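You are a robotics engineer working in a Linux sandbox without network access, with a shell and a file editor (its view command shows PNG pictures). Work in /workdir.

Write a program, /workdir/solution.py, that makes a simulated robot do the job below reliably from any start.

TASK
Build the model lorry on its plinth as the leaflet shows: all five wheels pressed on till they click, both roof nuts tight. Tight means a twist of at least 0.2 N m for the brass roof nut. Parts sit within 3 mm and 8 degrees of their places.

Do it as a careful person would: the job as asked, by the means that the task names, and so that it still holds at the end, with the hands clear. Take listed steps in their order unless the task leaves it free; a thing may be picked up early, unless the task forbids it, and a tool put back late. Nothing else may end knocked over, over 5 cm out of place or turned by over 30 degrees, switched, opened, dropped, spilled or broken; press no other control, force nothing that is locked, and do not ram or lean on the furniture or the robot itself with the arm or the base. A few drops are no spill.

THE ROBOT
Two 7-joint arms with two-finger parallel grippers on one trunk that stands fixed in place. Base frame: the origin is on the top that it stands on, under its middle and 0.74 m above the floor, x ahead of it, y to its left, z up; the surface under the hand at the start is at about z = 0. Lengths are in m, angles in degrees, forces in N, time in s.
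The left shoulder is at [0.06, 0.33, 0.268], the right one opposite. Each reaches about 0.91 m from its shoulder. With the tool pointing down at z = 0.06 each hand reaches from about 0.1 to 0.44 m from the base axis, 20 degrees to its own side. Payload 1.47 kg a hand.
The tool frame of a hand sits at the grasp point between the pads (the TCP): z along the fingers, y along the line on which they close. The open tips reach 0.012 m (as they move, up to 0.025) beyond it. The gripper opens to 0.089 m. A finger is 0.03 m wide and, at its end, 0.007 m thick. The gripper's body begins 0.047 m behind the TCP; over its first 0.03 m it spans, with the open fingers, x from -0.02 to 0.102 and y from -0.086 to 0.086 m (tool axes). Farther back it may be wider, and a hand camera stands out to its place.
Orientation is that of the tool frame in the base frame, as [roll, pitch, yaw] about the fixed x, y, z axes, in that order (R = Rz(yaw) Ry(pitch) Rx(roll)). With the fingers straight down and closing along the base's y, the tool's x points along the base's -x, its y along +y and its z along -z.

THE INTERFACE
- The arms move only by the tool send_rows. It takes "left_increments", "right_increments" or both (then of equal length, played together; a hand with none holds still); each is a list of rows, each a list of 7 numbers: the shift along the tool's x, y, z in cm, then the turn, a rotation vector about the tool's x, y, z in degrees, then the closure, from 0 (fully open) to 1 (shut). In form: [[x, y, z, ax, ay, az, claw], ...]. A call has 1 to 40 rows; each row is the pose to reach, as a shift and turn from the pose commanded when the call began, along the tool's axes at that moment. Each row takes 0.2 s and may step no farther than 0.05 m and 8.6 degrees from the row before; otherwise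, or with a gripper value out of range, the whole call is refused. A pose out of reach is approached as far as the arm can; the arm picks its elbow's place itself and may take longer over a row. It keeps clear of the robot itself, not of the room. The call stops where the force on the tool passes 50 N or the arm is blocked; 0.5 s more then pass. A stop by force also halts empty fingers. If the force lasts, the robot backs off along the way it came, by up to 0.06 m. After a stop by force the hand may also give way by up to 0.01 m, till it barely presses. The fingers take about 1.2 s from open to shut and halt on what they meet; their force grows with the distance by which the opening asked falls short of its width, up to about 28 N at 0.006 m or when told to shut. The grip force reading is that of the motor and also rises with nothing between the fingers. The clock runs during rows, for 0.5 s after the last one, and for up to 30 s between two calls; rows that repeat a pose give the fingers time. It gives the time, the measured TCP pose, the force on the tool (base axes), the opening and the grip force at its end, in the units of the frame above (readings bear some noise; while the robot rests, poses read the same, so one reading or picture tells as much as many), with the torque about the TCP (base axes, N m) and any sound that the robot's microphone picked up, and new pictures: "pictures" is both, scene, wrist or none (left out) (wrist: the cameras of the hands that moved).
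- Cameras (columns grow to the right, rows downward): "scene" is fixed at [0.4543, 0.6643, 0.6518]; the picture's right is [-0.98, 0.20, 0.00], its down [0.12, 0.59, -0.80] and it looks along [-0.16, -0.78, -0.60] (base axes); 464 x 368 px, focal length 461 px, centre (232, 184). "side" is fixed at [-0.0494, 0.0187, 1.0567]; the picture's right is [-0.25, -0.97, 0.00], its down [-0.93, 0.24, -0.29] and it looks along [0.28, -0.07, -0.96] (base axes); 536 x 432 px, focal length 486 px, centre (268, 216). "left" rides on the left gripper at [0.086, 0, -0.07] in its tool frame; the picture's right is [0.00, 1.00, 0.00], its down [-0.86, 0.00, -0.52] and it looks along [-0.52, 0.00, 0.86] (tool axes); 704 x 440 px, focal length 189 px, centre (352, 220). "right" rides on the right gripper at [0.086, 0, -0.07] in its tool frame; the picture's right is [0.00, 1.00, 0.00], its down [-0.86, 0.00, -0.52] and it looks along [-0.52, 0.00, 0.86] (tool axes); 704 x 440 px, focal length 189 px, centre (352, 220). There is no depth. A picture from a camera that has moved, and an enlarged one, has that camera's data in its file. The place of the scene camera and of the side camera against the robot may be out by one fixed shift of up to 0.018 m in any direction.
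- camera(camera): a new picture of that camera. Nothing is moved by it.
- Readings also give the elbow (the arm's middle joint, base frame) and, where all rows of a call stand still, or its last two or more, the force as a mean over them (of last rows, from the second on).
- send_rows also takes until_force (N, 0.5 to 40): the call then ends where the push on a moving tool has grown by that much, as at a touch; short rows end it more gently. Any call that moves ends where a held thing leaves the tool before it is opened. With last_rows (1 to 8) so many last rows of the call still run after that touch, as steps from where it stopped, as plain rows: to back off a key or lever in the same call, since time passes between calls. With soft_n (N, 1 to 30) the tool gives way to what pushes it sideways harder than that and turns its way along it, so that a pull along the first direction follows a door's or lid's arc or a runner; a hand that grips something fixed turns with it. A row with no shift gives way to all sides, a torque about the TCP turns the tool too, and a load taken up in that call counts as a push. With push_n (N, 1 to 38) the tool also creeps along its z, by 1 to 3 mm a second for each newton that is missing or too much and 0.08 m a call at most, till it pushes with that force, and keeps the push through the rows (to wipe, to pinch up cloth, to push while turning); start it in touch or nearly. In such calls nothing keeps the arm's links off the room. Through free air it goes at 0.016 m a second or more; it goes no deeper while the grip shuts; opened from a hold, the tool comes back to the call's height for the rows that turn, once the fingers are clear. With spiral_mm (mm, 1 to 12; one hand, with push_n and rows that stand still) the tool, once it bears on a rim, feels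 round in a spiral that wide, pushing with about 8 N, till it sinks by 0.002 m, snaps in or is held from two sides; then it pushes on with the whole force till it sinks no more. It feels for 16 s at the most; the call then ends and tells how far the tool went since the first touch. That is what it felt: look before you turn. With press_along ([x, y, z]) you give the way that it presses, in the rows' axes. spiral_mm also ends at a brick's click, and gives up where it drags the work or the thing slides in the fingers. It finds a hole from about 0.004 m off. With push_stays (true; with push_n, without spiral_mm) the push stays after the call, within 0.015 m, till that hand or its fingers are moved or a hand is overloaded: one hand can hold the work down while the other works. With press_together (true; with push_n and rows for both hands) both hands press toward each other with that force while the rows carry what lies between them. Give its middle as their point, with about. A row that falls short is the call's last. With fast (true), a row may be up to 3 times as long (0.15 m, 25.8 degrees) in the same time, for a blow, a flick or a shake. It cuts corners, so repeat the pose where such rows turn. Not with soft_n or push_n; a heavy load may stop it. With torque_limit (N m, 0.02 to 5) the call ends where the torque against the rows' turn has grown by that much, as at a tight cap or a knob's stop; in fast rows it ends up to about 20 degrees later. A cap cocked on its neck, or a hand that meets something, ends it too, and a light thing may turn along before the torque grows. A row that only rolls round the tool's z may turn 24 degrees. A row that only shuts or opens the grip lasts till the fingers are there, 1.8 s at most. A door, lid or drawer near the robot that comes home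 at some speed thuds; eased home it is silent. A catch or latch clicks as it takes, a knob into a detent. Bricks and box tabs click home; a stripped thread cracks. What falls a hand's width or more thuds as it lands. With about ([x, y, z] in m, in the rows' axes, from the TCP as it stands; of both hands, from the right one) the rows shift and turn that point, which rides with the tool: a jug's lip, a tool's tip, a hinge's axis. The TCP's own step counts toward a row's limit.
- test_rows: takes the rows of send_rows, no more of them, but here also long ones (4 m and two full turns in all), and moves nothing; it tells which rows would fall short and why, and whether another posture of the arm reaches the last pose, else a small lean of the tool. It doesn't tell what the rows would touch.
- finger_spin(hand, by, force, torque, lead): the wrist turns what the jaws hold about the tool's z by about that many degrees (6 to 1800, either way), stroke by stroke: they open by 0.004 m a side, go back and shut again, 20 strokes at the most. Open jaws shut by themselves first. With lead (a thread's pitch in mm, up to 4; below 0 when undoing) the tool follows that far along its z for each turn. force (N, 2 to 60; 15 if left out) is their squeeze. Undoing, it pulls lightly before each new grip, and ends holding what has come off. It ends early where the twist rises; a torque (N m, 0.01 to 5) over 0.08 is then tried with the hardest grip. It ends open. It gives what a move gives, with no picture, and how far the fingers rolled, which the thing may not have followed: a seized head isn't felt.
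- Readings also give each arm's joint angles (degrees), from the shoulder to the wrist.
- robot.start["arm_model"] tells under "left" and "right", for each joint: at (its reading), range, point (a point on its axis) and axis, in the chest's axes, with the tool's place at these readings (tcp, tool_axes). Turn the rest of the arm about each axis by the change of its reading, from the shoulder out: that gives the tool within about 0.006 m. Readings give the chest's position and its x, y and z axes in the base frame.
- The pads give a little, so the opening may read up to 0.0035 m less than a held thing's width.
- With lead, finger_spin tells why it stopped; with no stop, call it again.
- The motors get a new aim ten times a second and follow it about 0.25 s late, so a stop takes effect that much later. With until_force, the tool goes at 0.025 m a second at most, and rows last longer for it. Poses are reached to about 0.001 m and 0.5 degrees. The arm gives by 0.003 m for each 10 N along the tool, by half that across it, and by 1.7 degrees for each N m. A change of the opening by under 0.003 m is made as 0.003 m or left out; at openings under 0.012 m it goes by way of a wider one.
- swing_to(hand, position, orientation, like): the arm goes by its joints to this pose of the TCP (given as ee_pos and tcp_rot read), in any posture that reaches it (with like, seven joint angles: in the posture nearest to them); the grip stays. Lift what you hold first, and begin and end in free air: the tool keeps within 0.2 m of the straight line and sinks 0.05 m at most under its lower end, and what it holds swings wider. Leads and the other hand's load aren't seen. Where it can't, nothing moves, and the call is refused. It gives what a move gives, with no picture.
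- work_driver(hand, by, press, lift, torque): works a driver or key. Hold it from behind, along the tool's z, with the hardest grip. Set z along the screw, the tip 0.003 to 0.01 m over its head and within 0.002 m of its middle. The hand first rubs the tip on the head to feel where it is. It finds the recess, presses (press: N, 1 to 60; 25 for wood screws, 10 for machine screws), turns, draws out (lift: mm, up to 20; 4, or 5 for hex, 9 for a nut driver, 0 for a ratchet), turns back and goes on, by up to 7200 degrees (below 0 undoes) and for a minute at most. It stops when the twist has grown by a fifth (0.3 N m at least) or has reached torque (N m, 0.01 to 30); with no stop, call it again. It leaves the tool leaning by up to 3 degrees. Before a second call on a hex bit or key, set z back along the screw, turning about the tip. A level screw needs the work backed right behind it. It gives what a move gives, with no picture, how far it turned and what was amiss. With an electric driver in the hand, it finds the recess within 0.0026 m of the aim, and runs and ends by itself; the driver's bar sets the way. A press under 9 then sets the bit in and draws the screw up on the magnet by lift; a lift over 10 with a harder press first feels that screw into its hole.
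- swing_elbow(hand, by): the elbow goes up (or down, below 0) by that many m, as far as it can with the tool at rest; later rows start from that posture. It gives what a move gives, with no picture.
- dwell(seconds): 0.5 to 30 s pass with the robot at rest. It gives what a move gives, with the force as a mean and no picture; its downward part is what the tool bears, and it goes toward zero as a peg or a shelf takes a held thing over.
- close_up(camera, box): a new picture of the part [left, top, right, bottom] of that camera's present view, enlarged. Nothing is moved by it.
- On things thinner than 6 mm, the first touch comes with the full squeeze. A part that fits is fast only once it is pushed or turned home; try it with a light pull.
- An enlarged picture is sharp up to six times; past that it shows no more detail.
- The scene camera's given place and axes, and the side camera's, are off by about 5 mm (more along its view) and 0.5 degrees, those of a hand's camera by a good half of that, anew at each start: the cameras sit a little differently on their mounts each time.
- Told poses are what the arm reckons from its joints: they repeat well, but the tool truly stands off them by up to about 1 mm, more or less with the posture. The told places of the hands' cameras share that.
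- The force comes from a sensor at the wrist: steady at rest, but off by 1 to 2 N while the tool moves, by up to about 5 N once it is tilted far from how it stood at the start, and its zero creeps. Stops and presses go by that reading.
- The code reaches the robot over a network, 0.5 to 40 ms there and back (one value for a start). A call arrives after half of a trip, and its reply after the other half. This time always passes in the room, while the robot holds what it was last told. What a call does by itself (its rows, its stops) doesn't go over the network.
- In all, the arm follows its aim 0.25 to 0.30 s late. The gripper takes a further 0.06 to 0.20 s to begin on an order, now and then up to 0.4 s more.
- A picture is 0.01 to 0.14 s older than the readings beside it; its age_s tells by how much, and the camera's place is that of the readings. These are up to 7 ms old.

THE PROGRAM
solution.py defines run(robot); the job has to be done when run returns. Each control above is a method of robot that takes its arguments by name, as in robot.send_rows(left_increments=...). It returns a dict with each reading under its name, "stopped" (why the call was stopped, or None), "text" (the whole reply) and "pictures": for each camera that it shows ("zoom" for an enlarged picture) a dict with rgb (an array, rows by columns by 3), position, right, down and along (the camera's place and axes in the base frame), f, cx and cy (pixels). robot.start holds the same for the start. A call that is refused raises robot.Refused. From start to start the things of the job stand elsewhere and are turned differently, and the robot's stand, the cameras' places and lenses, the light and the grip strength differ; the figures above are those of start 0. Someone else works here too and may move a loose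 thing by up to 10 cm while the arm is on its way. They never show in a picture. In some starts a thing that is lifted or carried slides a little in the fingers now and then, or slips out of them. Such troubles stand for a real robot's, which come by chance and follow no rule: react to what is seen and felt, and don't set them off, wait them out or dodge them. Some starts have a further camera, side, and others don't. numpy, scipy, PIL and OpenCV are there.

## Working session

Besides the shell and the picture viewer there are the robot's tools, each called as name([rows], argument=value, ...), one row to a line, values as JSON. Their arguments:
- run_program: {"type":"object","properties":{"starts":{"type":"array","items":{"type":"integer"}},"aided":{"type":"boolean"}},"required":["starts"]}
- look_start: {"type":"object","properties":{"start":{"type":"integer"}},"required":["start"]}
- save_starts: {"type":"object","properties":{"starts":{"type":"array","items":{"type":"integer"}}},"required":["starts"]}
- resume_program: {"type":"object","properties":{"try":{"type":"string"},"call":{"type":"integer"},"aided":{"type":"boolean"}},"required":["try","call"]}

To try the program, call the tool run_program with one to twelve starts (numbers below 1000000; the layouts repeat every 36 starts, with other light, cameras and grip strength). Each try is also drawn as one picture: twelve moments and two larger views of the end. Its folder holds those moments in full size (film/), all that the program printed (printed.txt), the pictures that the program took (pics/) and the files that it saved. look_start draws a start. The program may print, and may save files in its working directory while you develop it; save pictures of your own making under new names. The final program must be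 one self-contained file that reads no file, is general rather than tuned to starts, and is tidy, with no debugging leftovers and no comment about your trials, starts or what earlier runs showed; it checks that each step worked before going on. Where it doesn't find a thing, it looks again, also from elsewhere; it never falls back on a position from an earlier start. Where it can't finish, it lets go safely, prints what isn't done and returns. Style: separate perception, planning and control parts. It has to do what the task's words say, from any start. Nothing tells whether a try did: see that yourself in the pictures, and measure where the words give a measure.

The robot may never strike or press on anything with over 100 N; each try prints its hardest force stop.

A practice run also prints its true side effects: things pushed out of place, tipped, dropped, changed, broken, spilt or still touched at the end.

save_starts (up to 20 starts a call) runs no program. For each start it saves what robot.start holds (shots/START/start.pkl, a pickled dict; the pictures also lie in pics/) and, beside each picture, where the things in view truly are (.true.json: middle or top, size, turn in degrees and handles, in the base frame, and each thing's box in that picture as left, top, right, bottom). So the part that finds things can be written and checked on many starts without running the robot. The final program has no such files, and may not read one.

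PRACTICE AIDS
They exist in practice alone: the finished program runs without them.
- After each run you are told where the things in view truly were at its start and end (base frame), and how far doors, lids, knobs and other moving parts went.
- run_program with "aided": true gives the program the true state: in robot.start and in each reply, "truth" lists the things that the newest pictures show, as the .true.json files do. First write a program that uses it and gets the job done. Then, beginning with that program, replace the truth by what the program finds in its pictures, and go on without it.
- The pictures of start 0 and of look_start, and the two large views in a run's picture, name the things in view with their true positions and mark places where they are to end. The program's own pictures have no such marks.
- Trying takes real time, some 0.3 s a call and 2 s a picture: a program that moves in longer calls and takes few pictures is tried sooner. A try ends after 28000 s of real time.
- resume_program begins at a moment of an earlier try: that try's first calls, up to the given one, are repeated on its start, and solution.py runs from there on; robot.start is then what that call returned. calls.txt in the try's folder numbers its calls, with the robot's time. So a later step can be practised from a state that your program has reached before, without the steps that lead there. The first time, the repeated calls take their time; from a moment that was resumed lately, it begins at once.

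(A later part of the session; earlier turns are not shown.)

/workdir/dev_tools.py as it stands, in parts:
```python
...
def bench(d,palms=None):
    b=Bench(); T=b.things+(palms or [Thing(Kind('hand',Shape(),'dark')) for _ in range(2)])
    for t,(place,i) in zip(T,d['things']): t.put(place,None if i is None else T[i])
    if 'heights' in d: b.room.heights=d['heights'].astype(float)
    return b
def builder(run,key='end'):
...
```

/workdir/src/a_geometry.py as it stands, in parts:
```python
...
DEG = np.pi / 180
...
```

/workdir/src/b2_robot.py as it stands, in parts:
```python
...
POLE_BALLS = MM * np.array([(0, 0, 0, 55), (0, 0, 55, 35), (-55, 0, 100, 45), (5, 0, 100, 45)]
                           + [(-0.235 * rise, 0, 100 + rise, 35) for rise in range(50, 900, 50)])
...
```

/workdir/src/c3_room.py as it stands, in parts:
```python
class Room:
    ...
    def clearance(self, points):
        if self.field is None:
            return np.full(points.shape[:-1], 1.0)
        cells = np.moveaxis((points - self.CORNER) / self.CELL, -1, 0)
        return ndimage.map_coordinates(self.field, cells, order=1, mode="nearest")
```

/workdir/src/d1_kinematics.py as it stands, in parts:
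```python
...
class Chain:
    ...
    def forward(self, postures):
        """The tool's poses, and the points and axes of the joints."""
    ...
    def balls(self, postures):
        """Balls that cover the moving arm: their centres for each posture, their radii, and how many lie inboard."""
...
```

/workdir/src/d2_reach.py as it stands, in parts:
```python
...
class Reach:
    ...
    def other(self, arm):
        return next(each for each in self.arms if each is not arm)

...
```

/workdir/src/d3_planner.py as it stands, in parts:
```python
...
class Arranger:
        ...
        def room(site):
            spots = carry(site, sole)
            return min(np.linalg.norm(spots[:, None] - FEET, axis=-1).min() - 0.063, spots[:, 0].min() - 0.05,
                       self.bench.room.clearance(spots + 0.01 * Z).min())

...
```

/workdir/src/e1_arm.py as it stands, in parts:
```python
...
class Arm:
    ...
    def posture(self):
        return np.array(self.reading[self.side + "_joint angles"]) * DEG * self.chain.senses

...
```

```bash
cd /workdir && awk '$1>=103 && $1<=172' runs/036_start60/log.txt | cut -c1-190; cat exp/show.py
```

```text
103    REFUSED swing_to [  10.  -36.   49.  145. -163.  -73.  131.] it found no way there; nothing moved
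103 SETBACK no way for the left arm
103   plan wheel [ 72. 151.  26.] to chassis w 43.3 tip [ 0. -4. -7.] total 2.88 left lean 30 [-51 -46   0 158 -22  89 137] cost 1.84 ret 0.00 sweep 0
110     measure wheel rack s 0.56 m 0.000 c 0.84 [ 0.1 -0.6  0.4 -0.1 -0.3  0.2] 
110     measure wheel s 0.56 m 0.000 c 0.45 [-0.1 -0.2  0.5 -0.  -0.1 -0. ] err [-0.2 -0.   0.3]
113     grip 43.9 (43.3) 26.5
114   put left lean 30 [ -72   34    0   72   15   99 -150] cost 0.47 ret 0.00 sweep 0
115    ! send_rows stopped in row 1 (left hand): the held thing left the tool; the commanded pose is now the measured one None
115 SETBACK the wheel slipped from the left hand
116    ! send_rows stopped in row 3 (left hand): the held thing left the tool; the commanded pose is now the measured one None
122     measure wheel s 0.70 m 0.000 c 0.39 [1.2 0.9 0.5 0.  0.1 0.3] err [1.  0.9 0.8]
122   plan wheel [ 73. 151.  26.] to chassis w 13.0 tip [ 11. -10.   0.] total 2.68 right lean 30 [ 88 -15   0 149  -1  17   2] cost 0.97 ret 0.00 sweep 0
129     measure wheel rack s 0.70 m 0.000 c 0.88 [ 0.7 -1.2  0.2  0.  -1.1 -0.1] 
129     measure wheel s 0.79 m 0.000 c 0.58 [-0.3  0.4  0.9  0.   0.9  0.1] err [0.9 0.1 1. ]
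132     grip 13.2 (13.0) 27.8
133   put right lean 0 [ -6 -41  40 147  27  69  29] cost 0.20 ret 0.00 sweep 0
138     measure wheel s 0.48 m 0.000 c 0.69 [ 0.3 -0.1 -0.7  0.1 -0.   0. ] err [ 1.3 -0.3  5.2]
138     measure chassis s 0.79 m 0.000 c 0.73 [-0.2 -0.2  0.6  0.1  0.2 -0.1] err [ 0.3  0.4 -0.2]
141     measure wheel s 0.49 m 0.000 c 0.70 [ 0.3 -0.1 -3.5 -0.1  0.  -0. ] err [0.9 0.1 1.7]
141     measure chassis s 0.76 m 0.000 c 0.82 [ 0.4  0.1  0.1 -0.  -0.   0.1] err [ 0.7  0.5 -0.1]
144     measure wheel s 0.41 m 0.000 c 0.74 [ 0.2 -0.1  0.1 -0.   0.  -0. ] err [ 1.7 -0.3  1.4]
144     measure chassis s 0.77 m 0.000 c 0.79 [-0.3 -0.1  0.2 -0.1 -0.   0.1] err [0.4 0.3 0.1]
144     out 8.8 aside 1.1 turn 0.2 F [-0.4 -0.4  0.3] touch
148     measure chassis s 0.68 m 0.000 c 0.78 [ 0.2 -0.2 -0.2  0.  -0.1  0. ] err [ 0.6  0.2 -0.1]
148     measure wheel s 0.29 m 0.000 c 0.49 [ 0.4  0.4 -0.2  1.5 -0.3 -0.4] err [ 1.4 -1.1  2.1]
148 SETBACK the wheel is not where it was
152     measure wheel s 0.40 m 0.000 c 0.82 [-0.5  0.3  1.1  1.6 -0.4  2.4] err [ 0.5 -1.2  3.4]
153   identify 0.42 wheel [ 288. -129.   34.] [1.  0.  0.1] |
158     measure wheel s 0.70 m 0.000 c 0.35 [-0.6  0.8 -0.4 14.8 -3.4  0.8] err [ 0.4 -0.7  1.9]
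158   put left lean 21 [-68  20   0  92  12  85 122] cost 0.56 ret 0.00 sweep 0
166     measure chassis s 0.60 m 0.000 c 0.61 [-0.7  0.3 -0.3 -0.2 -0.1 -0. ] err [-0.1  0.5 -1. ]
168 SETBACK the left hand did not arrive: stopped in row 2 (left hand): the force on the tool changed by as much as was asked; the commanded pose now lies on the row's line, as far along as 
168   put left lean 21 [-68  20   0  93  12  85 -58] cost 0.86 ret 0.00 sweep 0
"""show.py run call.. : the pictures of those calls with the state that held AFTER measuring (next view's state) or before (-b)"""
from lab import *
import dev_tools as D
args=[a for a in sys.argv[1:] if not a.startswith('-')]; run=args[0]; calls=[int(a) for a in args[1:]]
V=views(run,lambda d:not calls or d['call'] in calls); ims=[]
for v in V:
    if calls and v.d['call'] not in calls: continue
    im=(255*(bgr(v)/255.)**.75).astype(np.uint8)
    if '-n' not in sys.argv:
        palms=[Thing(Kind('hand',Shape(),'dark')) for _ in range(2)]; b=D.bench(v.d['state'],palms)
        for t in b.placed:
            b._stage(v,t); overlay(im,v,t.kind.shape,t.pose)
    if '-m' in sys.argv: im[~v.filled]//=3
    cv2.putText(im,str(v.d['call']),(3,14),0,.5,(0,255,255)); ims.append(im)
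tile(ims,2 if len(ims)>1 else 1)
```

```bash
cd /workdir && export OMP_NUM_THREADS=1; timeout 200 python -m exp.show 036_start60 144 148 158 166 175 233
```

```text
(no output)
```

View /workdir/v/m.png

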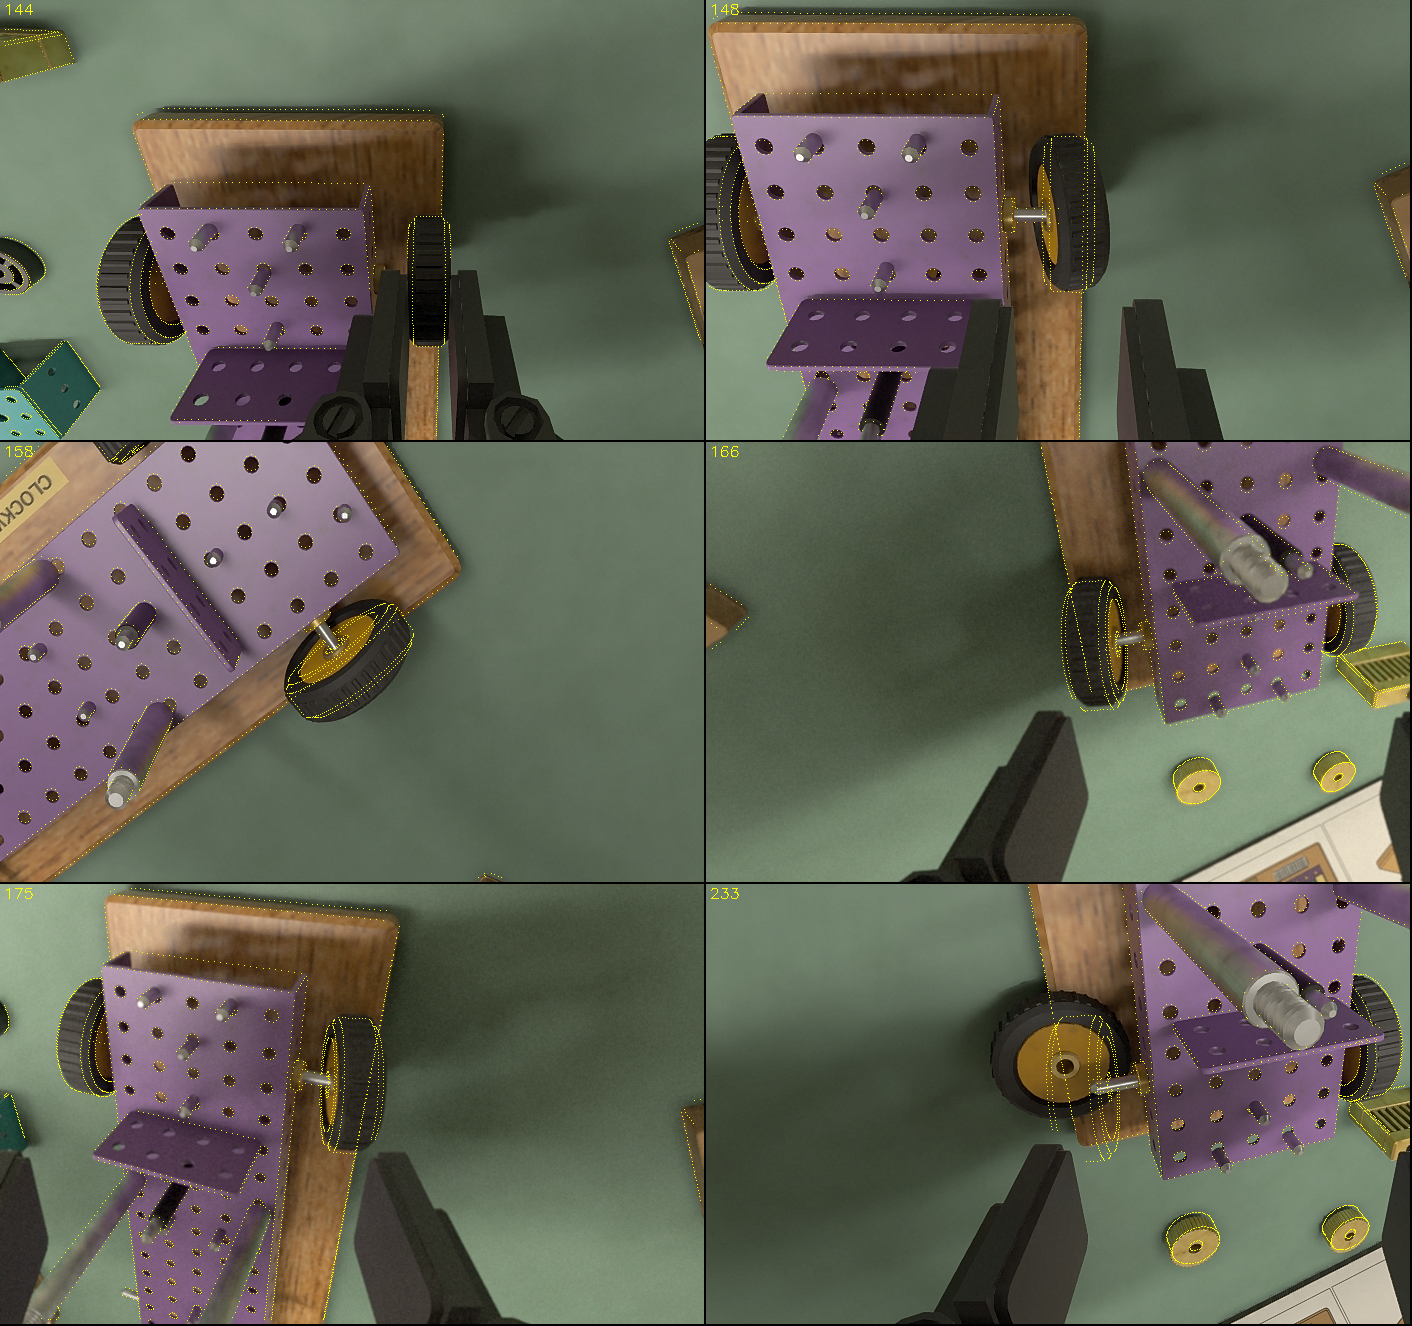

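```bash
cd /workdir && awk '$1>=233 && $1<=252' runs/036_start60/log.txt | cut -c1-150 | head -20; echo ---- 10; grep -n -B3 -A2 "blocked" runs/036_start10/log.txt | grep -v measure | cut -c1-190; grep -A3 -B3 "not as it was" runs/036_start10/log.txt | cut -c1-150 | head -50
```

```text
233     measure chassis s 0.64 m 0.002 c 0.60 [ 0.7  0.2 -0.2 -0.1  0.  -0. ] err [ 1.   0.4 -0.3]
233     measure wheel s 0.19 m 0.023 c 0.34 [-0.3  0.4  0.1 -0.1 -0.3  1.1] 
233 SETBACK the wheel is not where it was
241     measure wheel s 0.20 m 0.000 c 0.48 [ 0.5 -0.3 -0.3 -2.2  0.5 -0.1] 
243   identify 0.26 wheel [ 298. -144.   26.] [ 1. -0. -0.] |
248     measure wheel s 0.24 m 0.013 c 0.42 [ 1.  -0.3  0.3  0.1  0.  -0.2] 
251   identify 0.79 wheel [ 290. -135.   20.] [ 0. -0.  1.] |
251   plan wheel [122. 223.  26.] to chassis w 43.3 tip [0. 6. 3.] total 3.34 left lean 47 [-37 -15   0 140 -15 100 143] cost 1.35 ret 0.06 sweep 0
---- 10
13-23   identify 0.63 load bed [ 317. -407.   -0.] [0. 0. 1.] | 0.06 board rack
14-27 mount [-0.9  1.2 -0.5 -0.  -0.   0.2] 0.96
15-29   identify 0.71 board rack [ 240. -214.    0.] [0. 0. 1.] |
17:35    ! swing_to stopped (right hand): the arm was blocked (forearm on something outside); the commanded pose is now the measur None
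18-41 STEP 0 wheel clock 41.5 real 101
19-41   plan wheel [266. 252.  25.] to chassis w 43.3 tip [ 0. -7. -6.] total 1.24 right lean 15 [  65   39    0   65   13   84 -121] cost 0.26 ret 0.00 sweep 0
--
45-91     grip 43.7 (43.3) 27.3
46-92   put right lean 0 [  43  -26    0  145    0   61 -137] cost 0.48 ret 0.00 sweep 0
47:94    ! swing_to stopped (right hand): the arm was blocked (forearm on something outside); the commanded pose is now the measur None
49-94   put right lean 0 [  43  -26    0  145    0   61 -137] cost 1.51 ret 0.00 sweep 0
--
59-108   released out 4.6 aside 0.6 turn 1.0
60-108   put left lean 21 [-65   3   0 120  25  50  10] cost 0.18 ret 0.00 sweep 0
61:110    ! swing_to stopped (right hand): the arm was blocked (forearm on something outside); the commanded pose is now the measur None
63-110   put left lean 21 [-65   3   0 120  25  50  10] cost 0.03 ret 0.00 sweep 0
418   put right lean 15 [  39    9    0  107   10   75 -144] cost 0.24 ret 0.00 sweep 0
423     measure load bed s 0.39 m 0.071 c 0.86 [-1.1  0.5 -1.   0.7  0.3  0.8] err [-0.2  2.9  2. ]
423     measure chassis s 0.69 m 0.000 c 0.63 [-0.6 -0.9 -0.2 -0.1  0.1  0.2] err [ 0.   0.1 -0.9]
423 SETBACK the load bed is not as it was in the hand
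423   put right lean 15 [  39    9    0  108   10   75 -144] cost 1.25 ret 0.00 sweep 0
427     measure load bed s 0.48 m 0.054 c 0.85 [-1.4  0.4 -3.3  0.7  0.5  1.2] err [0.4 2.5 0.5]
427     measure chassis s 0.68 m 0.000 c 0.62 [ 0.   0.  -0.1 -0.1  0.1 -0.1] err [ 0.   0.1 -0.8]
427 SETBACK the load bed is not as it was in the hand
427   put right lean 15 [  39    9    0  108   10   75 -144] cost 2.35 ret 0.00 sweep 0
431     measure load bed s 0.46 m 0.054 c 0.85 [-1.4  0.4 -3.4  0.7  0.4  1.2] err [0.3 2.3 0.4]
431     measure chassis s 0.68 m 0.000 c 0.63 [-0.  -0.  -0.1 -0.1  0.1 -0. ] err [ 0.   0.1 -0.8]
431 SETBACK the load bed is not as it was in the hand
431   put right lean 15 [ -14  -30    0  148   16   66 -111] cost 0.20 ret 0.00 sweep 0
435     measure load bed s 0.53 m 0.024 c 0.86 [-0.1  1.6 -7.4  0.5 -0.4  1.2] err [ 2.3  0.5 -4.1]
440     measure load bed s 0.76 m 0.000 c 0.94 [-0.6  0.2 -0.4  0.3  0.3 -0.6] err [-0.4 -0.1 -0.4]
```

```bash
cd /workdir && grep -v "measure\|grip\| out \|identify\|pull\|stroke" runs/036_start22/log.txt | cut -c1-175 | awk '/STEP 7/,/STEP 8/' | sed 's/; the commanded.*//' | head -70
```

```text
450 STEP 7 steering wheel clock 626.2 real 1304
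450   plan steering wheel [ 27. 169.   4.] to chassis w 26.0 tip [ 0. -8.  3.] total 1.67 right lean 0 [ 93   6   0 113   0  61 153] cost 0.83 ret 0.00 sweep 0
455    REFUSED swing_to [ 93.   6.   0. 113.   0.  61. 153.] it found no way there; nothing moved
456    REFUSED swing_to [ 93.   6.   0. 113.   0.  61. 153.] it found no way there; nothing moved
457    REFUSED swing_to [ 93.   6.   0. 113.   0.  61. 153.] it found no way there; nothing moved
458    REFUSED swing_to [ 93.   6.   0. 113.   0.  61. 153.] it found no way there; nothing moved
459    REFUSED swing_to [ 93.   6.   0. 113.   0.  61. 153.] it found no way there; nothing moved
460    REFUSED swing_to [ 93.   6.   0. 113.   0.  61. 153.] it found no way there; nothing moved
460 SETBACK no way for the right arm
460   plan steering wheel [ 27. 169.   4.] to chassis w 26.0 tip [ 0. -8.  3.] total 1.61 right lean 0 [ 95  -5   0 125   0  59 125] cost 0.91 ret 0.06 sweep 0
462    ? right hand would fall short: row 4, 5, 6, 7 (row 4: the arm would meet the other arm; short by 0.017 m and 0.0 degrees; no clear posture reaches the last pose from he
462 SETBACK the right hand cannot get down there
462   plan steering wheel [ 27. 169.   4.] to chassis w 26.0 tip [ 0. -8.  3.] total 1.62 right lean 0 [  94    6    0  113    0   61 -131] cost 0.91 ret 0.00 sweep 0
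464    ! swing_to stopped (right hand): the arm was blocked (upper arm on something outside)
464   plan steering wheel [ 27. 169.   4.] to chassis w 26.0 tip [ 0. -8.  3.] total 1.66 right lean 0 [ 97  -4   0 124   0  59 -98] cost 0.96 ret 0.06 sweep 0
467    ? right hand would fall short: row 5, 6, 7 (row 5: the arm would meet the other arm; short by 0.013 m and 0.0 degrees; no clear posture reaches the last pose from here;
467 SETBACK the right hand cannot get down there
467   plan steering wheel [ 27. 169.   4.] to chassis w 26.0 tip [ 0. -8.  3.] total 2.05 right lean 0 [ 97  -3   0 124   0  60 -68] cost 1.38 ret 0.06 sweep 0
469    ? right hand would fall short: row 5, 6, 7 (row 5: the arm would meet the other arm; short by 0.026 m and 0.0 degrees; no clear posture reaches the last pose from here;
469 SETBACK the right hand cannot get down there
469   plan steering wheel [ 27. 169.   4.] to chassis w 26.0 tip [0. 0. 3.] total 2.17 right lean 0 [ 96  -4   0 124   0  59 -24] cost 1.38 ret 0.06 sweep 0
471    ? right hand would fall short: row 5, 6, 7 (row 5: the arm would meet the other arm; short by 0.024 m and 0.0 degrees; no clear posture reaches the last pose from here;
471 SETBACK the right hand cannot get down there
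471   plan steering wheel [ 27. 169.   4.] to chassis w 26.0 tip [0. 0. 3.] total 2.18 right lean 0 [ 96  -4   0 124   0  59  81] cost 1.40 ret 0.06 sweep 0
475    ? right hand would fall short: row 5, 6, 7 (row 5: the arm would meet the other arm; short by 0.023 m and 0.0 degrees; no clear posture reaches the last pose from here;
475 SETBACK the right hand cannot get down there
475   plan steering wheel [ 27. 169.   4.] to chassis w 26.0 tip [ 0. -8.  3.] total 2.69 right lean 0 [  94    6    0  113    0   61 -131] cost 2.00 ret 0.00 sweep 0
477    ! swing_to stopped (right hand): the arm was blocked (upper arm on something outside)
477   plan steering wheel [ 27. 169.   4.] to chassis w 26.0 tip [ 0. -8.  3.] total 3.02 right lean 0 [ 93   6   0 113   0  61 153] cost 2.33 ret 0.00 sweep 0
477    REFUSED swing_to [ 93.   6.   0. 113.   0.  61. 153.] it found no way there; nothing moved
478    REFUSED swing_to [ 93.   6.   0. 113.   0.  61. 153.] it found no way there; nothing moved
479    REFUSED swing_to [ 93.   6.   0. 113.   0.  61. 153.] it found no way there; nothing moved
480    REFUSED swing_to [ 93.   6.   0. 113.   0.  61. 153.] it found no way there; nothing moved
481    REFUSED swing_to [ 93.   6.   0. 113.   0.  61. 153.] it found no way there; nothing moved
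482    REFUSED swing_to [ 93.   6.   0. 113.   0.  61. 153.] it found no way there; nothing moved
482 SETBACK no way for the right arm
482   plan steering wheel [ 27. 169.   4.] to chassis w 26.0 tip [ 0. -8.  3.] total 3.11 right lean 0 [ 95  -5   0 125   0  59 125] cost 2.42 ret 0.06 sweep 0
484    ? right hand would fall short: row 4, 5, 6, 7 (row 4: the arm would meet the other arm; short by 0.016 m and 0.0 degrees; no clear posture reaches the last pose from he
484 SETBACK the right hand cannot get down there
484   plan steering wheel [ 27. 169.   4.] to chassis w 26.0 tip [0. 0. 3.] total 3.06 left lean 0 [ -49  -24  -39  138  163  -62 -168] cost 1.59 ret 0.06 sweep 0
486 SETBACK no way for the left arm
486   plan steering wheel [ 27. 169.   4.] to chassis w 26.0 tip [ 0. -8.  3.] total 3.31 right lean 0 [ 97  -4   0 124   0  59 -98] cost 2.46 ret 0.06 sweep 0
489    ? right hand would fall short: row 5, 6, 7 (row 5: the arm would meet the other arm; short by 0.013 m and 0.0 degrees; no clear posture reaches the last pose from here;
489 SETBACK the right hand cannot get down there
489   plan steering wheel [ 27. 169.   4.] to chassis w 26.0 tip [ 0. -9.  6.] total 3.20 right lean 15 [  58    2   40  122  -17   49 -117] cost 2.06 ret 0.00 sweep 0
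489    REFUSED swing_to [  58.    2.   40.  122.  -17.   49. -117.] it found no way there; nothing moved
490    REFUSED swing_to [  58.    2.   40.  122.  -17.   49. -117.] it found no way there; nothing moved
491    REFUSED swing_to [  58.    2.   40.  122.  -17.   49. -117.] it found no way there; nothing moved
492    REFUSED swing_to [  58.    2.   40.  122.  -17.   49. -117.] it found no way there; nothing moved
493    REFUSED swing_to [  58.    2.   40.  122.  -17.   49. -117.] it found no way there; nothing moved
494    REFUSED swing_to [  58.    2.   40.  122.  -17.   49. -117.] it found no way there; nothing moved
494 SETBACK no way for the right arm
494   plan steering wheel [ 27. 169.   4.] to chassis w 26.0 tip [ 0. -9.  6.] total 3.39 right lean 15 [ 52 -16  40 136  24  45 -44] cost 2.39 ret 0.06 sweep 0
505   put right lean 15 [  2 -37  40 148  41  60 -73] cost 0.55 ret 0.00 sweep 0
522   put left lean 0 [-60  -4   0 125   0  59 135] cost 0.15 ret 0.00 sweep 0
535   pressed 0 6.4
536    ! send_rows stopped in row 12 (left hand): the force on the tool changed by as much as was asked
536   pressed 1 7.3
537 STEP 8 seat clock 780.2 real 1577
```

```bash
cd /workdir && export OMP_NUM_THREADS=1; cat src/b2_robot.py; cat > exp/t.py <<'E'
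from lab import *
import dev_tools as D
np.set_printoptions(precision=3,suppress=True,linewidth=170)
for run,keys in (('036_start10',(94,110)),('036_start22',(464,477))):
  for k in keys:
    b=D.builder(run,k); a=[x for x in b.arms if x.side=='right'][0]; o=b.reach.other(a)
    c,r,_=a.chain.balls(a.posture[None]); t,p,ax=a.chain.forward(a.posture[None])
    print(run,k,(a.posture/DEG).round(),'tool',t[0,:3,3],'elbow',p[0,3],'wrist',p[0,4],'clear',b.reach.clearance(a,a.posture[None],o.posture),'other',(o.posture/DEG).round())
    print('  room',(b.bench.room.clearance(c[0])-r)[:10]); print('  pole',(np.linalg.norm(c[0][:,None]-POLE_BALLS[:,:3],axis=-1)-POLE_BALLS[:,3]).min(1)[:10]-r[:10])
E
timeout 100 python -m exp.t
```

```text
# ======================================================================================
# The robot's build
# ======================================================================================

FULL_OPENING = 88.7 * MM
PAD = 15 * MM
PAD_LENGTH = 38 * MM
FEET = np.array([(0, 0, 0), (0.06, 0.33, 0), (0.06, -0.33, 0)])
CAMERA = pose((0.086, 0, -0.07), turn(Y, -31.15 * DEG) @ turn(Z, 90 * DEG))

# The corners that come lowest where the hand leans: those of the camera and of the back of the gripper.
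HAND_CORNERS = MM * np.array([(108, 0, -62), (108, 0, -100), (-55, 0, -78)])

# Balls (x, y, z, radius) that cover the hand, in its own frame, and the pole between the arms.
HAND_BALLS = MM * np.array([
    (0, 0, 0, 30), (0, -38, -25, 22), (0, 38, -25, 22), (0, -58, -65, 22), (0, 58, -65, 22), (4, -22, -80, 38),
    (4, 22, -80, 38), (-35, 0, -100, 28), (0, 0, -125, 50), (0, 0, -180, 45), (0, 0, -240, 48), (88, 0, -80, 27)])
POLE_BALLS = MM * np.array([(0, 0, 0, 55), (0, 0, 55, 35), (-55, 0, 100, 45), (5, 0, 100, 45)]
                           + [(-0.235 * rise, 0, 100 + rise, 35) for rise in range(50, 900, 50)])


def tip_reach(opening):
    """How far the fingertips stand beyond the TCP: they swing on links."""
    return np.sqrt(0.055**2 - (opening / 2 - 0.0089) ** 2) - 0.030


@lru_cache(maxsize=None)
def draw_hand(opening, with_camera=False):
    half, tip = opening / 2 / MM, tip_reach(opening) / MM
    shape = Shape()
    for side in (-1, 1):
        shape.solid((-15, 15), (side * half, side * (half + 7)), (tip - 38, tip))
        shape.solid((-8, 8), (side * half, side * (half + 14)), (tip - 40, tip - 8))
        shape.solid((-13.5, 13.5), (side * half, side * (half + 19)), (tip - 52, tip - 38))
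        shape.solid((-9, 9), (0, side * (54 + 0.72 * half)), (-90, tip - 62))
        shape.solid((-9, 9), (side * half, side * (half + 40)), (tip - 66, tip - 46))
    shape.solid((-22, 30), (-52, 52), (-150, -47))
    shape.solid((-55, 38), (-38, 38), (-200, -78))
    if with_camera:
        shape.solid((68, 108), (-17, 17), (-100, -62))
    return shape


def draw_finger_edges(opening):
    """The edges of the fingers that the hand's own camera sees sharply."""
    half, tip = opening / 2 / MM, tip_reach(opening) / MM
    shape = Shape(0.5)
    for side in (-1, 1):
        shape.line((-10, side * half, tip - 1), (10, side * half, tip - 1))
        shape.line((-14.5, side * half, tip - 5), (-14.5, side * half, tip - 28))
        shape.line((16.15, side * (half + 6.83), tip - 2.5), (16.15, side * (half + 6.83), tip - 11))
        shape.line((16.15, side * (half + 3), tip - 2.45), (16.15, side * (half + 6), tip - 2.45))
        shape.line((7.95, side * (half + 13.92), tip - 12), (7.95, side * (half + 13.92), tip - 22))
    return shape
036_start10 94 [  38.  -26.    5.  144.    2.   61. -138.] tool [ 0.304 -0.101  0.21 ] elbow [-0.005 -0.375  0.555] wrist [ 0.247 -0.15   0.457] clear [0.041] other [  1. -30.  -0.  79.  -1.  61. -88.]
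  room [0.091 0.087 0.041 0.077 0.137 0.165 0.21  0.255 0.296 0.324]
  pole [0.262 0.296 0.344 0.273 0.229 0.266 0.258 0.259 0.263 0.271]
036_start10 110 [  35.  -26.    5.  140.    2.   61. -139.] tool [ 0.334 -0.098  0.241] elbow [-0.007 -0.372  0.555] wrist [ 0.26  -0.156  0.481] clear [0.041] other [  1. -30.  -0.  79.  -1.  61. -88.]
  room [0.093 0.091 0.041 0.08  0.142 0.162 0.207 0.251 0.291 0.322]
  pole [0.26  0.292 0.342 0.27  0.224 0.269 0.264 0.269 0.277 0.289]
036_start22 464 [ 91. -28.   3. 122.   1.  86. 124.] tool [0.032 0.004 0.357] elbow [ 0.059 -0.419  0.552] wrist [ 0.036 -0.072  0.604] clear [0.008] other [ -2. -30.   1.  80.   2.  60. 142.]
  room [0.059 0.022 0.024 0.008 0.015 0.1   0.175 0.25  0.319 0.384]
  pole [0.291 0.352 0.368 0.334 0.331 0.301 0.242 0.187 0.132 0.083]
036_start22 477 [ 91. -27.   4. 122.   1.  86.  78.] tool [0.026 0.005 0.358] elbow [ 0.059 -0.418  0.552] wrist [ 0.031 -0.072  0.604] clear [0.008] other [ -2. -30.   1.  80.   2.  60. 142.]
  room [0.059 0.022 0.025 0.008 0.015 0.101 0.176 0.25  0.32  0.385]
  pole [0.291 0.352 0.367 0.333 0.331 0.3   0.24  0.184 0.129 0.078]
```

View /workdir/runs/036_start10/film.png

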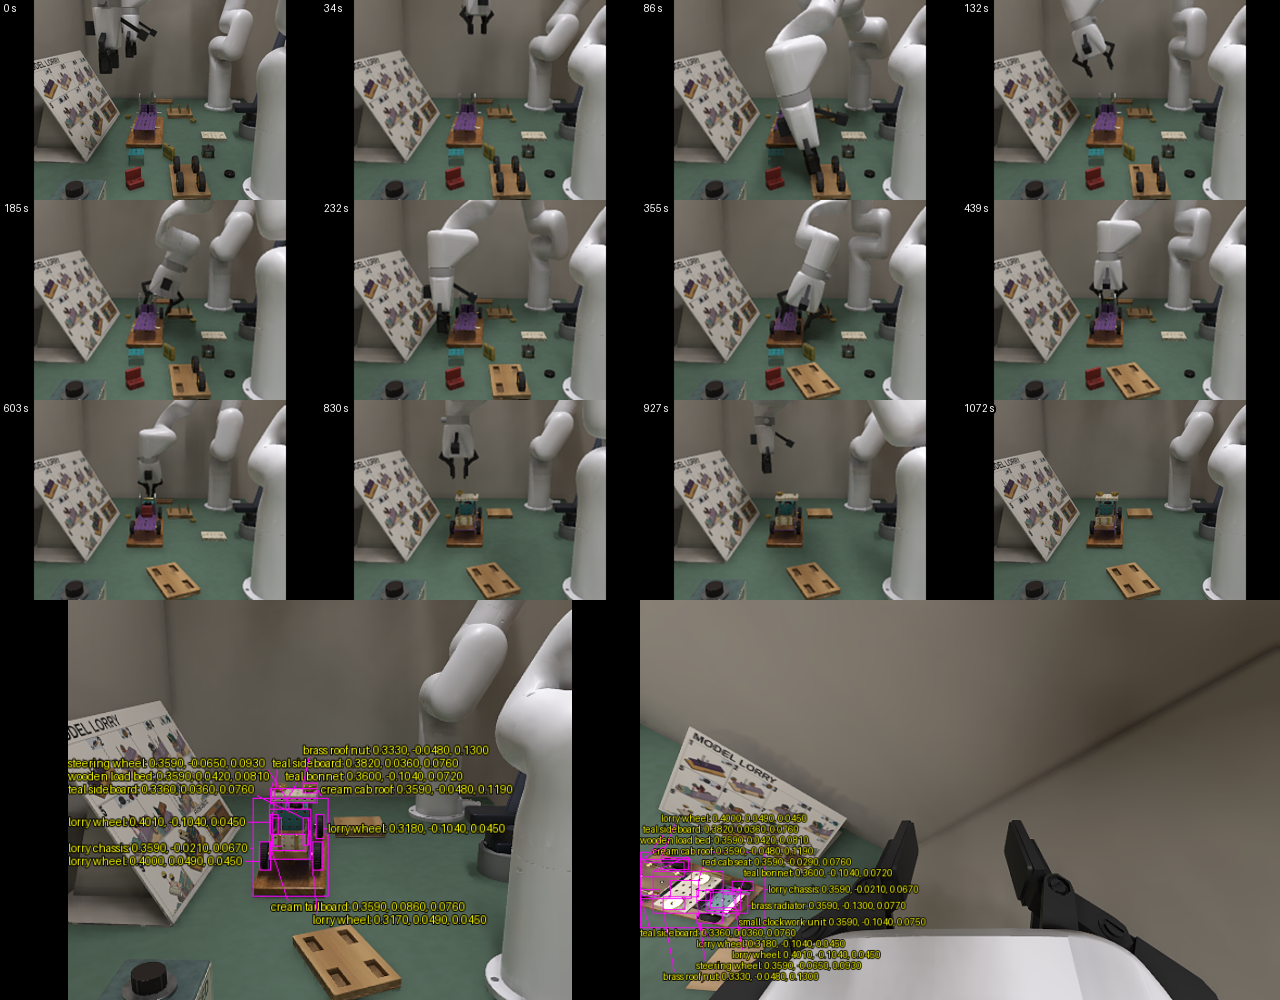

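```bash
cd /workdir && export OMP_NUM_THREADS=1; f=$(find runs/036_start10 -name calls.txt); grep -E "^ *(33|34|35|36|92|93|94|95|109|110|111)\b" $f | cut -c1-330; f=$(find runs/036_start22 -name calls.txt); grep -E "^ *(463|464|465|476|477)\b" $f | cut -c1-330; python -m exp.vroom 036_start10; cp v/m.png v/a.png; python -m exp.vroom 036_start22; python - <<'E'
import cv2,numpy as np
a=cv2.imread('/workdir/v/a.png'); b=cv2.imread('/workdir/v/m.png'); cv2.imwrite('/workdir/v/m.png',np.hstack([a[100:560,100:750],b[100:560,100:750]]))
E
```

```text
33 30.5 s camera
34 32.3 s swing_to
35 34.1 s swing_to
36 35.9 s swing_to
92 145.3 s send_rows
93 147.4 s send_rows
94 153.1 s swing_to
95 154.2 s swing_to
109 168.4 s send_rows
110 170.2 s swing_to
111 172.3 s swing_to
463 646.6 s swing_to
464 648.0 s swing_to
465 654.2 s swing_to
476 669.8 s swing_to
477 671.1 s swing_to
```

View /workdir/v/m.png

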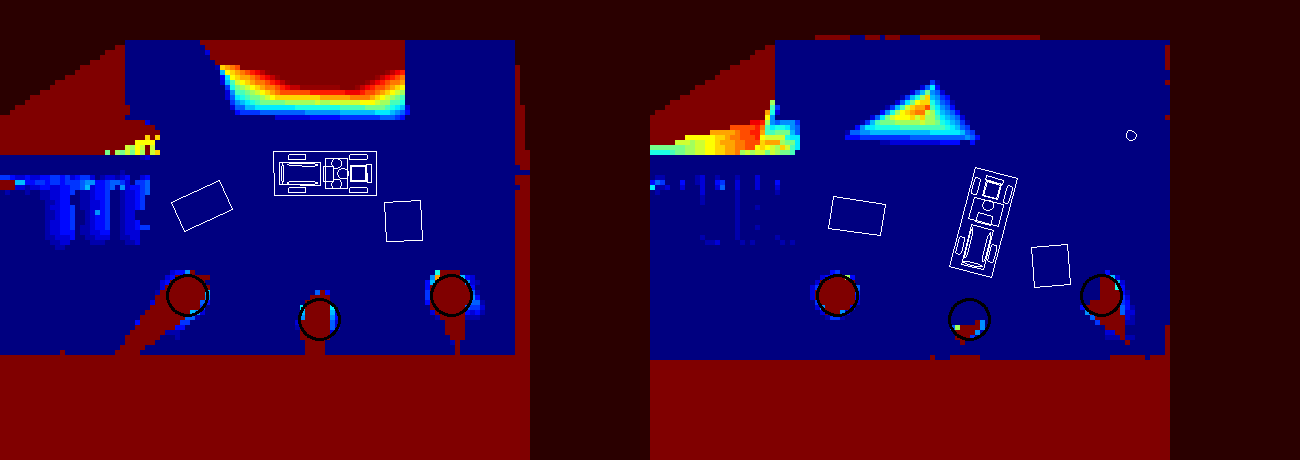

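```bash
cd /workdir && awk '/STEP 13/,0' runs/036_start22/log.txt | cut -c1-165 | sed 's/; the commanded.*//' | head -62
```

```text
689 STEP 13 roof clock 989.7 real 1993
689   plan roof [331. 124.   5.] to chassis w 56.0 tip [0. 0. 3.] total 0.21 left lean 0 [-37 -24   0 143   0  61  18] cost 0.04 ret 0.00 sweep 0
698     measure roof s 0.85 m 0.000 c 0.66 [ 0.3 -0.8 -0.   0.   0.3  0.1] err [-0.6 -0.2 -0. ]
701     grip 56.0 (56.0) 26.6
702   put left lean 0 [-61  -7   0 127   0  59  44] cost 0.01 ret 0.00 sweep 0
707     measure roof s 0.78 m 0.000 c 0.74 [-0.1 -0.3 -0.2  0.4  0.   0.1] err [-0.7 -0.2  0.2]
707     measure chassis s 0.66 m 0.001 c 0.57 [ 0.1  0.1 -0.1 -0.   0.3 -0.2] err [-1.   0.1 -0.8]
710     measure roof s 0.80 m 0.000 c 0.65 [-0.1 -0.2  0.1  0.   0.   0. ] err [-0.8 -0.7  0.8]
710     measure chassis s 0.61 m 0.001 c 0.59 [ 0.3 -0.3  0.3 -0.   0.1  0. ] err [-0.7 -0.2 -0.6]
710     out 17.7 aside 0.7 turn 0.1 F [ 0.8  0.2 -1.9] 
712     out 0.1 aside 0.5 turn 0.2 F [ 0.8  0.2 -0.4] touch
715     measure chassis s 0.66 m 0.001 c 0.62 [-0.   0.2 -0.   0.1 -0.1 -0. ] err [-0.7  0.  -0.6]
715     measure roof s 0.81 m 0.000 c 0.62 [ 0.   0.1  0.   0.3 -0.  -0. ] err [-1.1 -0.4  0.1]
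715   released out 0.0 aside 0.5 turn 0.4
715 STEP 14 nut clock 1028.8 real 2073
715   plan nut [ 528. -206.    6.] to chassis w 24.2 tip [0. 0. 5.] total 0.50 right lean 0 [ 15   4   0 116   0  61  60] cost 0.05 ret 0.00 sweep 0
724     measure nut s 0.46 m 0.000 c 0.94 [ 1.3 -2.6 -0.1 -0.3 -0.1  0. ] 
727     grip 0.0 (24.2) 19.6
728 SETBACK the fingers missed the nut
732   identify 0.64 nut [ 575. -177.    0.] [0. 0. 1.] |
732   plan nut [ 575. -177.    6.] to chassis w 24.2 tip [0. 0. 5.] total 0.39 right lean 0 [ 17  14   0 103   0  63 122] cost 0.03 ret 0.00 sweep 0
738     measure nut s 0.42 m 0.000 c 0.91 [-0.6  1.1 -0.   0.   0.2  0. ] 
741     grip 24.0 (24.2) 27.3
742   put right lean 0 [  55  -17    0  137    0   60 -140] cost 0.09 ret 0.00 sweep 300
744    ! swing_to stopped (right hand): the force on the tool passed its limit at 50 N (the readings are from after the stop); t None
744 SETBACK the right arm was stopped: stopped (right hand): the force on the tool passed its limit at 50 N (the readings are from after the stop)
744   put right lean 0 [  55  -17    0  137    0   60 -110] cost 0.21 ret 0.00 sweep 270
748     measure nut s 0.61 m 0.000 c 0.96 [ 0.8 -0.2 -0.2  0.1  0.5  0. ] 
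748     measure chassis s 0.37 m 0.002 c 0.63 [-0.6  0.4 -0.4 -0.2  0.5  0.4] err [ 0.6  0.4 -1.1]
751     measure nut s 0.71 m 0.000 c 0.98 [ 0.2 -0.1 -0.   0.1 -0.1 -0. ] 
751     measure chassis s 0.45 m 0.016 c 0.71 [ 0.1  0.1 -0.2 -0.3 -0.1 -0.2] err [ 0.8  0.5 -1.3]
752 SETBACK the right hand did not arrive: None
752   put right lean 0 [ 56 -17   0 137   0  60 -80] cost 0.45 ret 0.00 sweep 240
757     measure nut s 0.60 m 0.000 c 0.96 [-0.3  0.3  0.2 -0.1 -0.  -0. ] 
757     measure chassis s 0.44 m 0.007 c 0.43 [ 0.2  0.2 -1.  -0.1  0.5  0.4] err [ 0.9  0.7 -1.8]
760     measure nut s 0.65 m 0.000 c 0.98 [ 0.2 -0.2 -0.2  0.1  0.  -0. ] 
760     measure chassis s 0.44 m 0.005 c 0.49 [ 0.3 -0.5 -0.  -0.  -0.1 -0.1] err [ 1.2  0.2 -1.8]
761 SETBACK the right hand did not arrive: None
761   put right lean 0 [ 65   2   0 118   0  60 -40] cost 0.01 ret 0.00 sweep 0
766     measure nut s 0.59 m 0.000 c 0.98 [-0.   0.1  0.2 -0.2 -0.1 -0. ] 
767    ! send_rows stopped in row 7 (right hand): the force on the tool passed its limit at 69 N (the readings are from after the None
767 SETBACK the right hand did not arrive: stopped in row 7 (right hand): the force on the tool passed its limit at 69 N (the readings are from after the stop); the 
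767   put right lean 0 [ 65   2   0 118   0  60 -10] cost 0.01 ret 0.00 sweep 0
772     measure nut s 0.42 m 0.000 c 0.97 [ 0.   0.4  0.4 -0.4  0.1 -0. ] 
773 SETBACK the right hand did not arrive: None
773   put right lean 0 [ 65   2   0 118   0  60  20] cost 0.01 ret 0.00 sweep 0
778     measure nut s 0.39 m 0.000 c 0.97 [ 0.7  0.6 -1.2  0.  -0.   0. ] 
779 SETBACK the right hand did not arrive: None
779   put right lean 0 [ 65   2   0 118   0  60  50] cost 0.01 ret 0.00 sweep 0
784     measure nut s 0.39 m 0.000 c 0.96 [-0.5 -0.2  1.   0.   0.1  0. ] 
785 SETBACK the right hand did not arrive: None
785   put right lean 0 [ 65   2   0 118   0  60  80] cost 0.01 ret 0.00 sweep 0
789   forgot chassis
789 SETBACK the chassis has been moved
794     measure chassis s 0.57 m 0.000 c 0.68 [-1.3  0.3 -0.2  0.3  0.6  0.1] err [ 0.   0.4 -1. ]
794   put right lean 0 [ 65   2   0 118   0  60  80] cost 0.00 ret 0.00 sweep 0
799   forgot chassis
799 SETBACK the chassis has been moved
804     measure chassis s 0.56 m 0.000 c 0.70 [ 0.3  0.4 -0.1  0.3  0.6 -0.1] err [ 0.3  0.8 -0.9]
804   put right lean 0 [ 65   2   0 118   0  60  80] cost 0.00 ret 0.00 sweep 0
809   forgot chassis
809 SETBACK the chassis has been moved
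```

```bash
cd /workdir && export OMP_NUM_THREADS=1; timeout 200 python -m exp.show 036_start22 724 738 748 751 766 778; grep identify runs/036_start22/log.txt | head -30 | cut -c1-120; grep -n "forgot\|SETBACK" runs/036_start22/log.txt | head -12 | cut -c1-120
```

```text
6   identify 0.45 steering wheel [ 27. 169.  -0.] [0. 0. 1.] | 0.0 clockwork unit
7   identify 0.69 clockwork unit [139. 109.   0.] [0. 0. 1.] |
8   identify 0.57 nut [ 559. -306.    0.] [0. 0. 1.] | 0.0 chassis
9   identify 0.58 nut [ 528. -206.    0.] [0. 0. 1.] | 0.0 chassis
10   identify 0.79 roof [331. 124.   0.] [0. 0. 1.] | 0.09 load bed
11   identify 0.62 wheel rack [251. 276.   0.] [0. 0. 1.] | 0.16 load bed
11   identify 0.63 seat [358. 240.   0.] [0. 0. 1.] |
15   identify 0.77 chassis [239. -40.  56.] [0. 0. 1.] | 0.0 board rack
16   identify 0.69 bonnet [362. 355.   0.] [0. 0. 1.] | 0.0 load bed
22   identify 0.71 load bed [ 241. -376.    0.] [0. 0. 1.] | 0.07 board rack
28   identify 0.64 board rack [ 129. -210.    0.] [0. 0. 1.] | 0.0 radiator
72   identify 0.26 radiator [446. 280.   0.] [0. 0. 1.] |
84   identify 0.55 radiator [503. 374.   0.] [0. 0. 1.] |
335   identify 0.41 radiator [371. -75.   5.] [1. 0. 0.] |
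384   identify 0.66 radiator [ 297. -227.   -0.] [0. 0. 1.] |
548   identify 0.77 seat [360. 237.   0.] [0. 0. 1.] |
732   identify 0.64 nut [ 575. -177.    0.] [0. 0. 1.] |
865   identify 0.68 nut [ 455. -409.   13.] [-0.  0. -1.] |
871   identify 0.59 nut [614. -78.  13.] [-0.  0. -1.] |
946   identify 0.42 nut [ 221. -128.   14.] [-0.1  0.  -1. ] |
946   identify 0.42 nut [ 234. -132.   15.] [ 0.9  0.4 -0.3] |
949   identify 0.43 nut [ 222. -120.   14.] [ 1.  -0.  -0.2] |
949   identify 0.62 nut [ 232. -131.   13.] [ 0.7  0.7 -0.1] |
1012   identify 0.3 nut [-20. 360.  18.] [ 0.7  0.3 -0.6] |
1033   identify 0.44 nut [  99. -140.    7.] [0.5 0.5 0.7] |
1033   identify 0.42 nut [ 108. -136.   17.] [ 0.8  0.2 -0.5] |
1034   identify 0.42 nut [211. 529.  11.] [0.7 0.7 0.3] |
1046   identify 0.47 nut [ 204. -122.   15.] [ 0.1 -0.1 -1. ] |
1186   identify 0.28 nut [-19. 360.  18.] [ 0.7  0.4 -0.6] |
128:293 SETBACK no radiator can be brought to its place
129:293 SETBACK no radiator can be brought to its place
132:304 SETBACK the left hand did not arrive: stopped in row 2 (left hand): the force on the tool changed by as much as 
145:329 SETBACK the radiator is not where it was
177:416 SETBACK the left hand did not arrive: stopped in row 2 (left hand): the force on the tool changed by as much as 
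180:425 SETBACK the left hand did not arrive: stopped in row 2 (left hand): the force on the tool changed by as much as 
202:460 SETBACK no way for the right arm
205:462 SETBACK the right hand cannot get down there
208:464 SETBACK the right arm was stopped: stopped (right hand): the arm was blocked (upper arm on something outside); t
211:467 SETBACK the right hand cannot get down there
214:469 SETBACK the right hand cannot get down there
217:471 SETBACK the right hand cannot get down there
```

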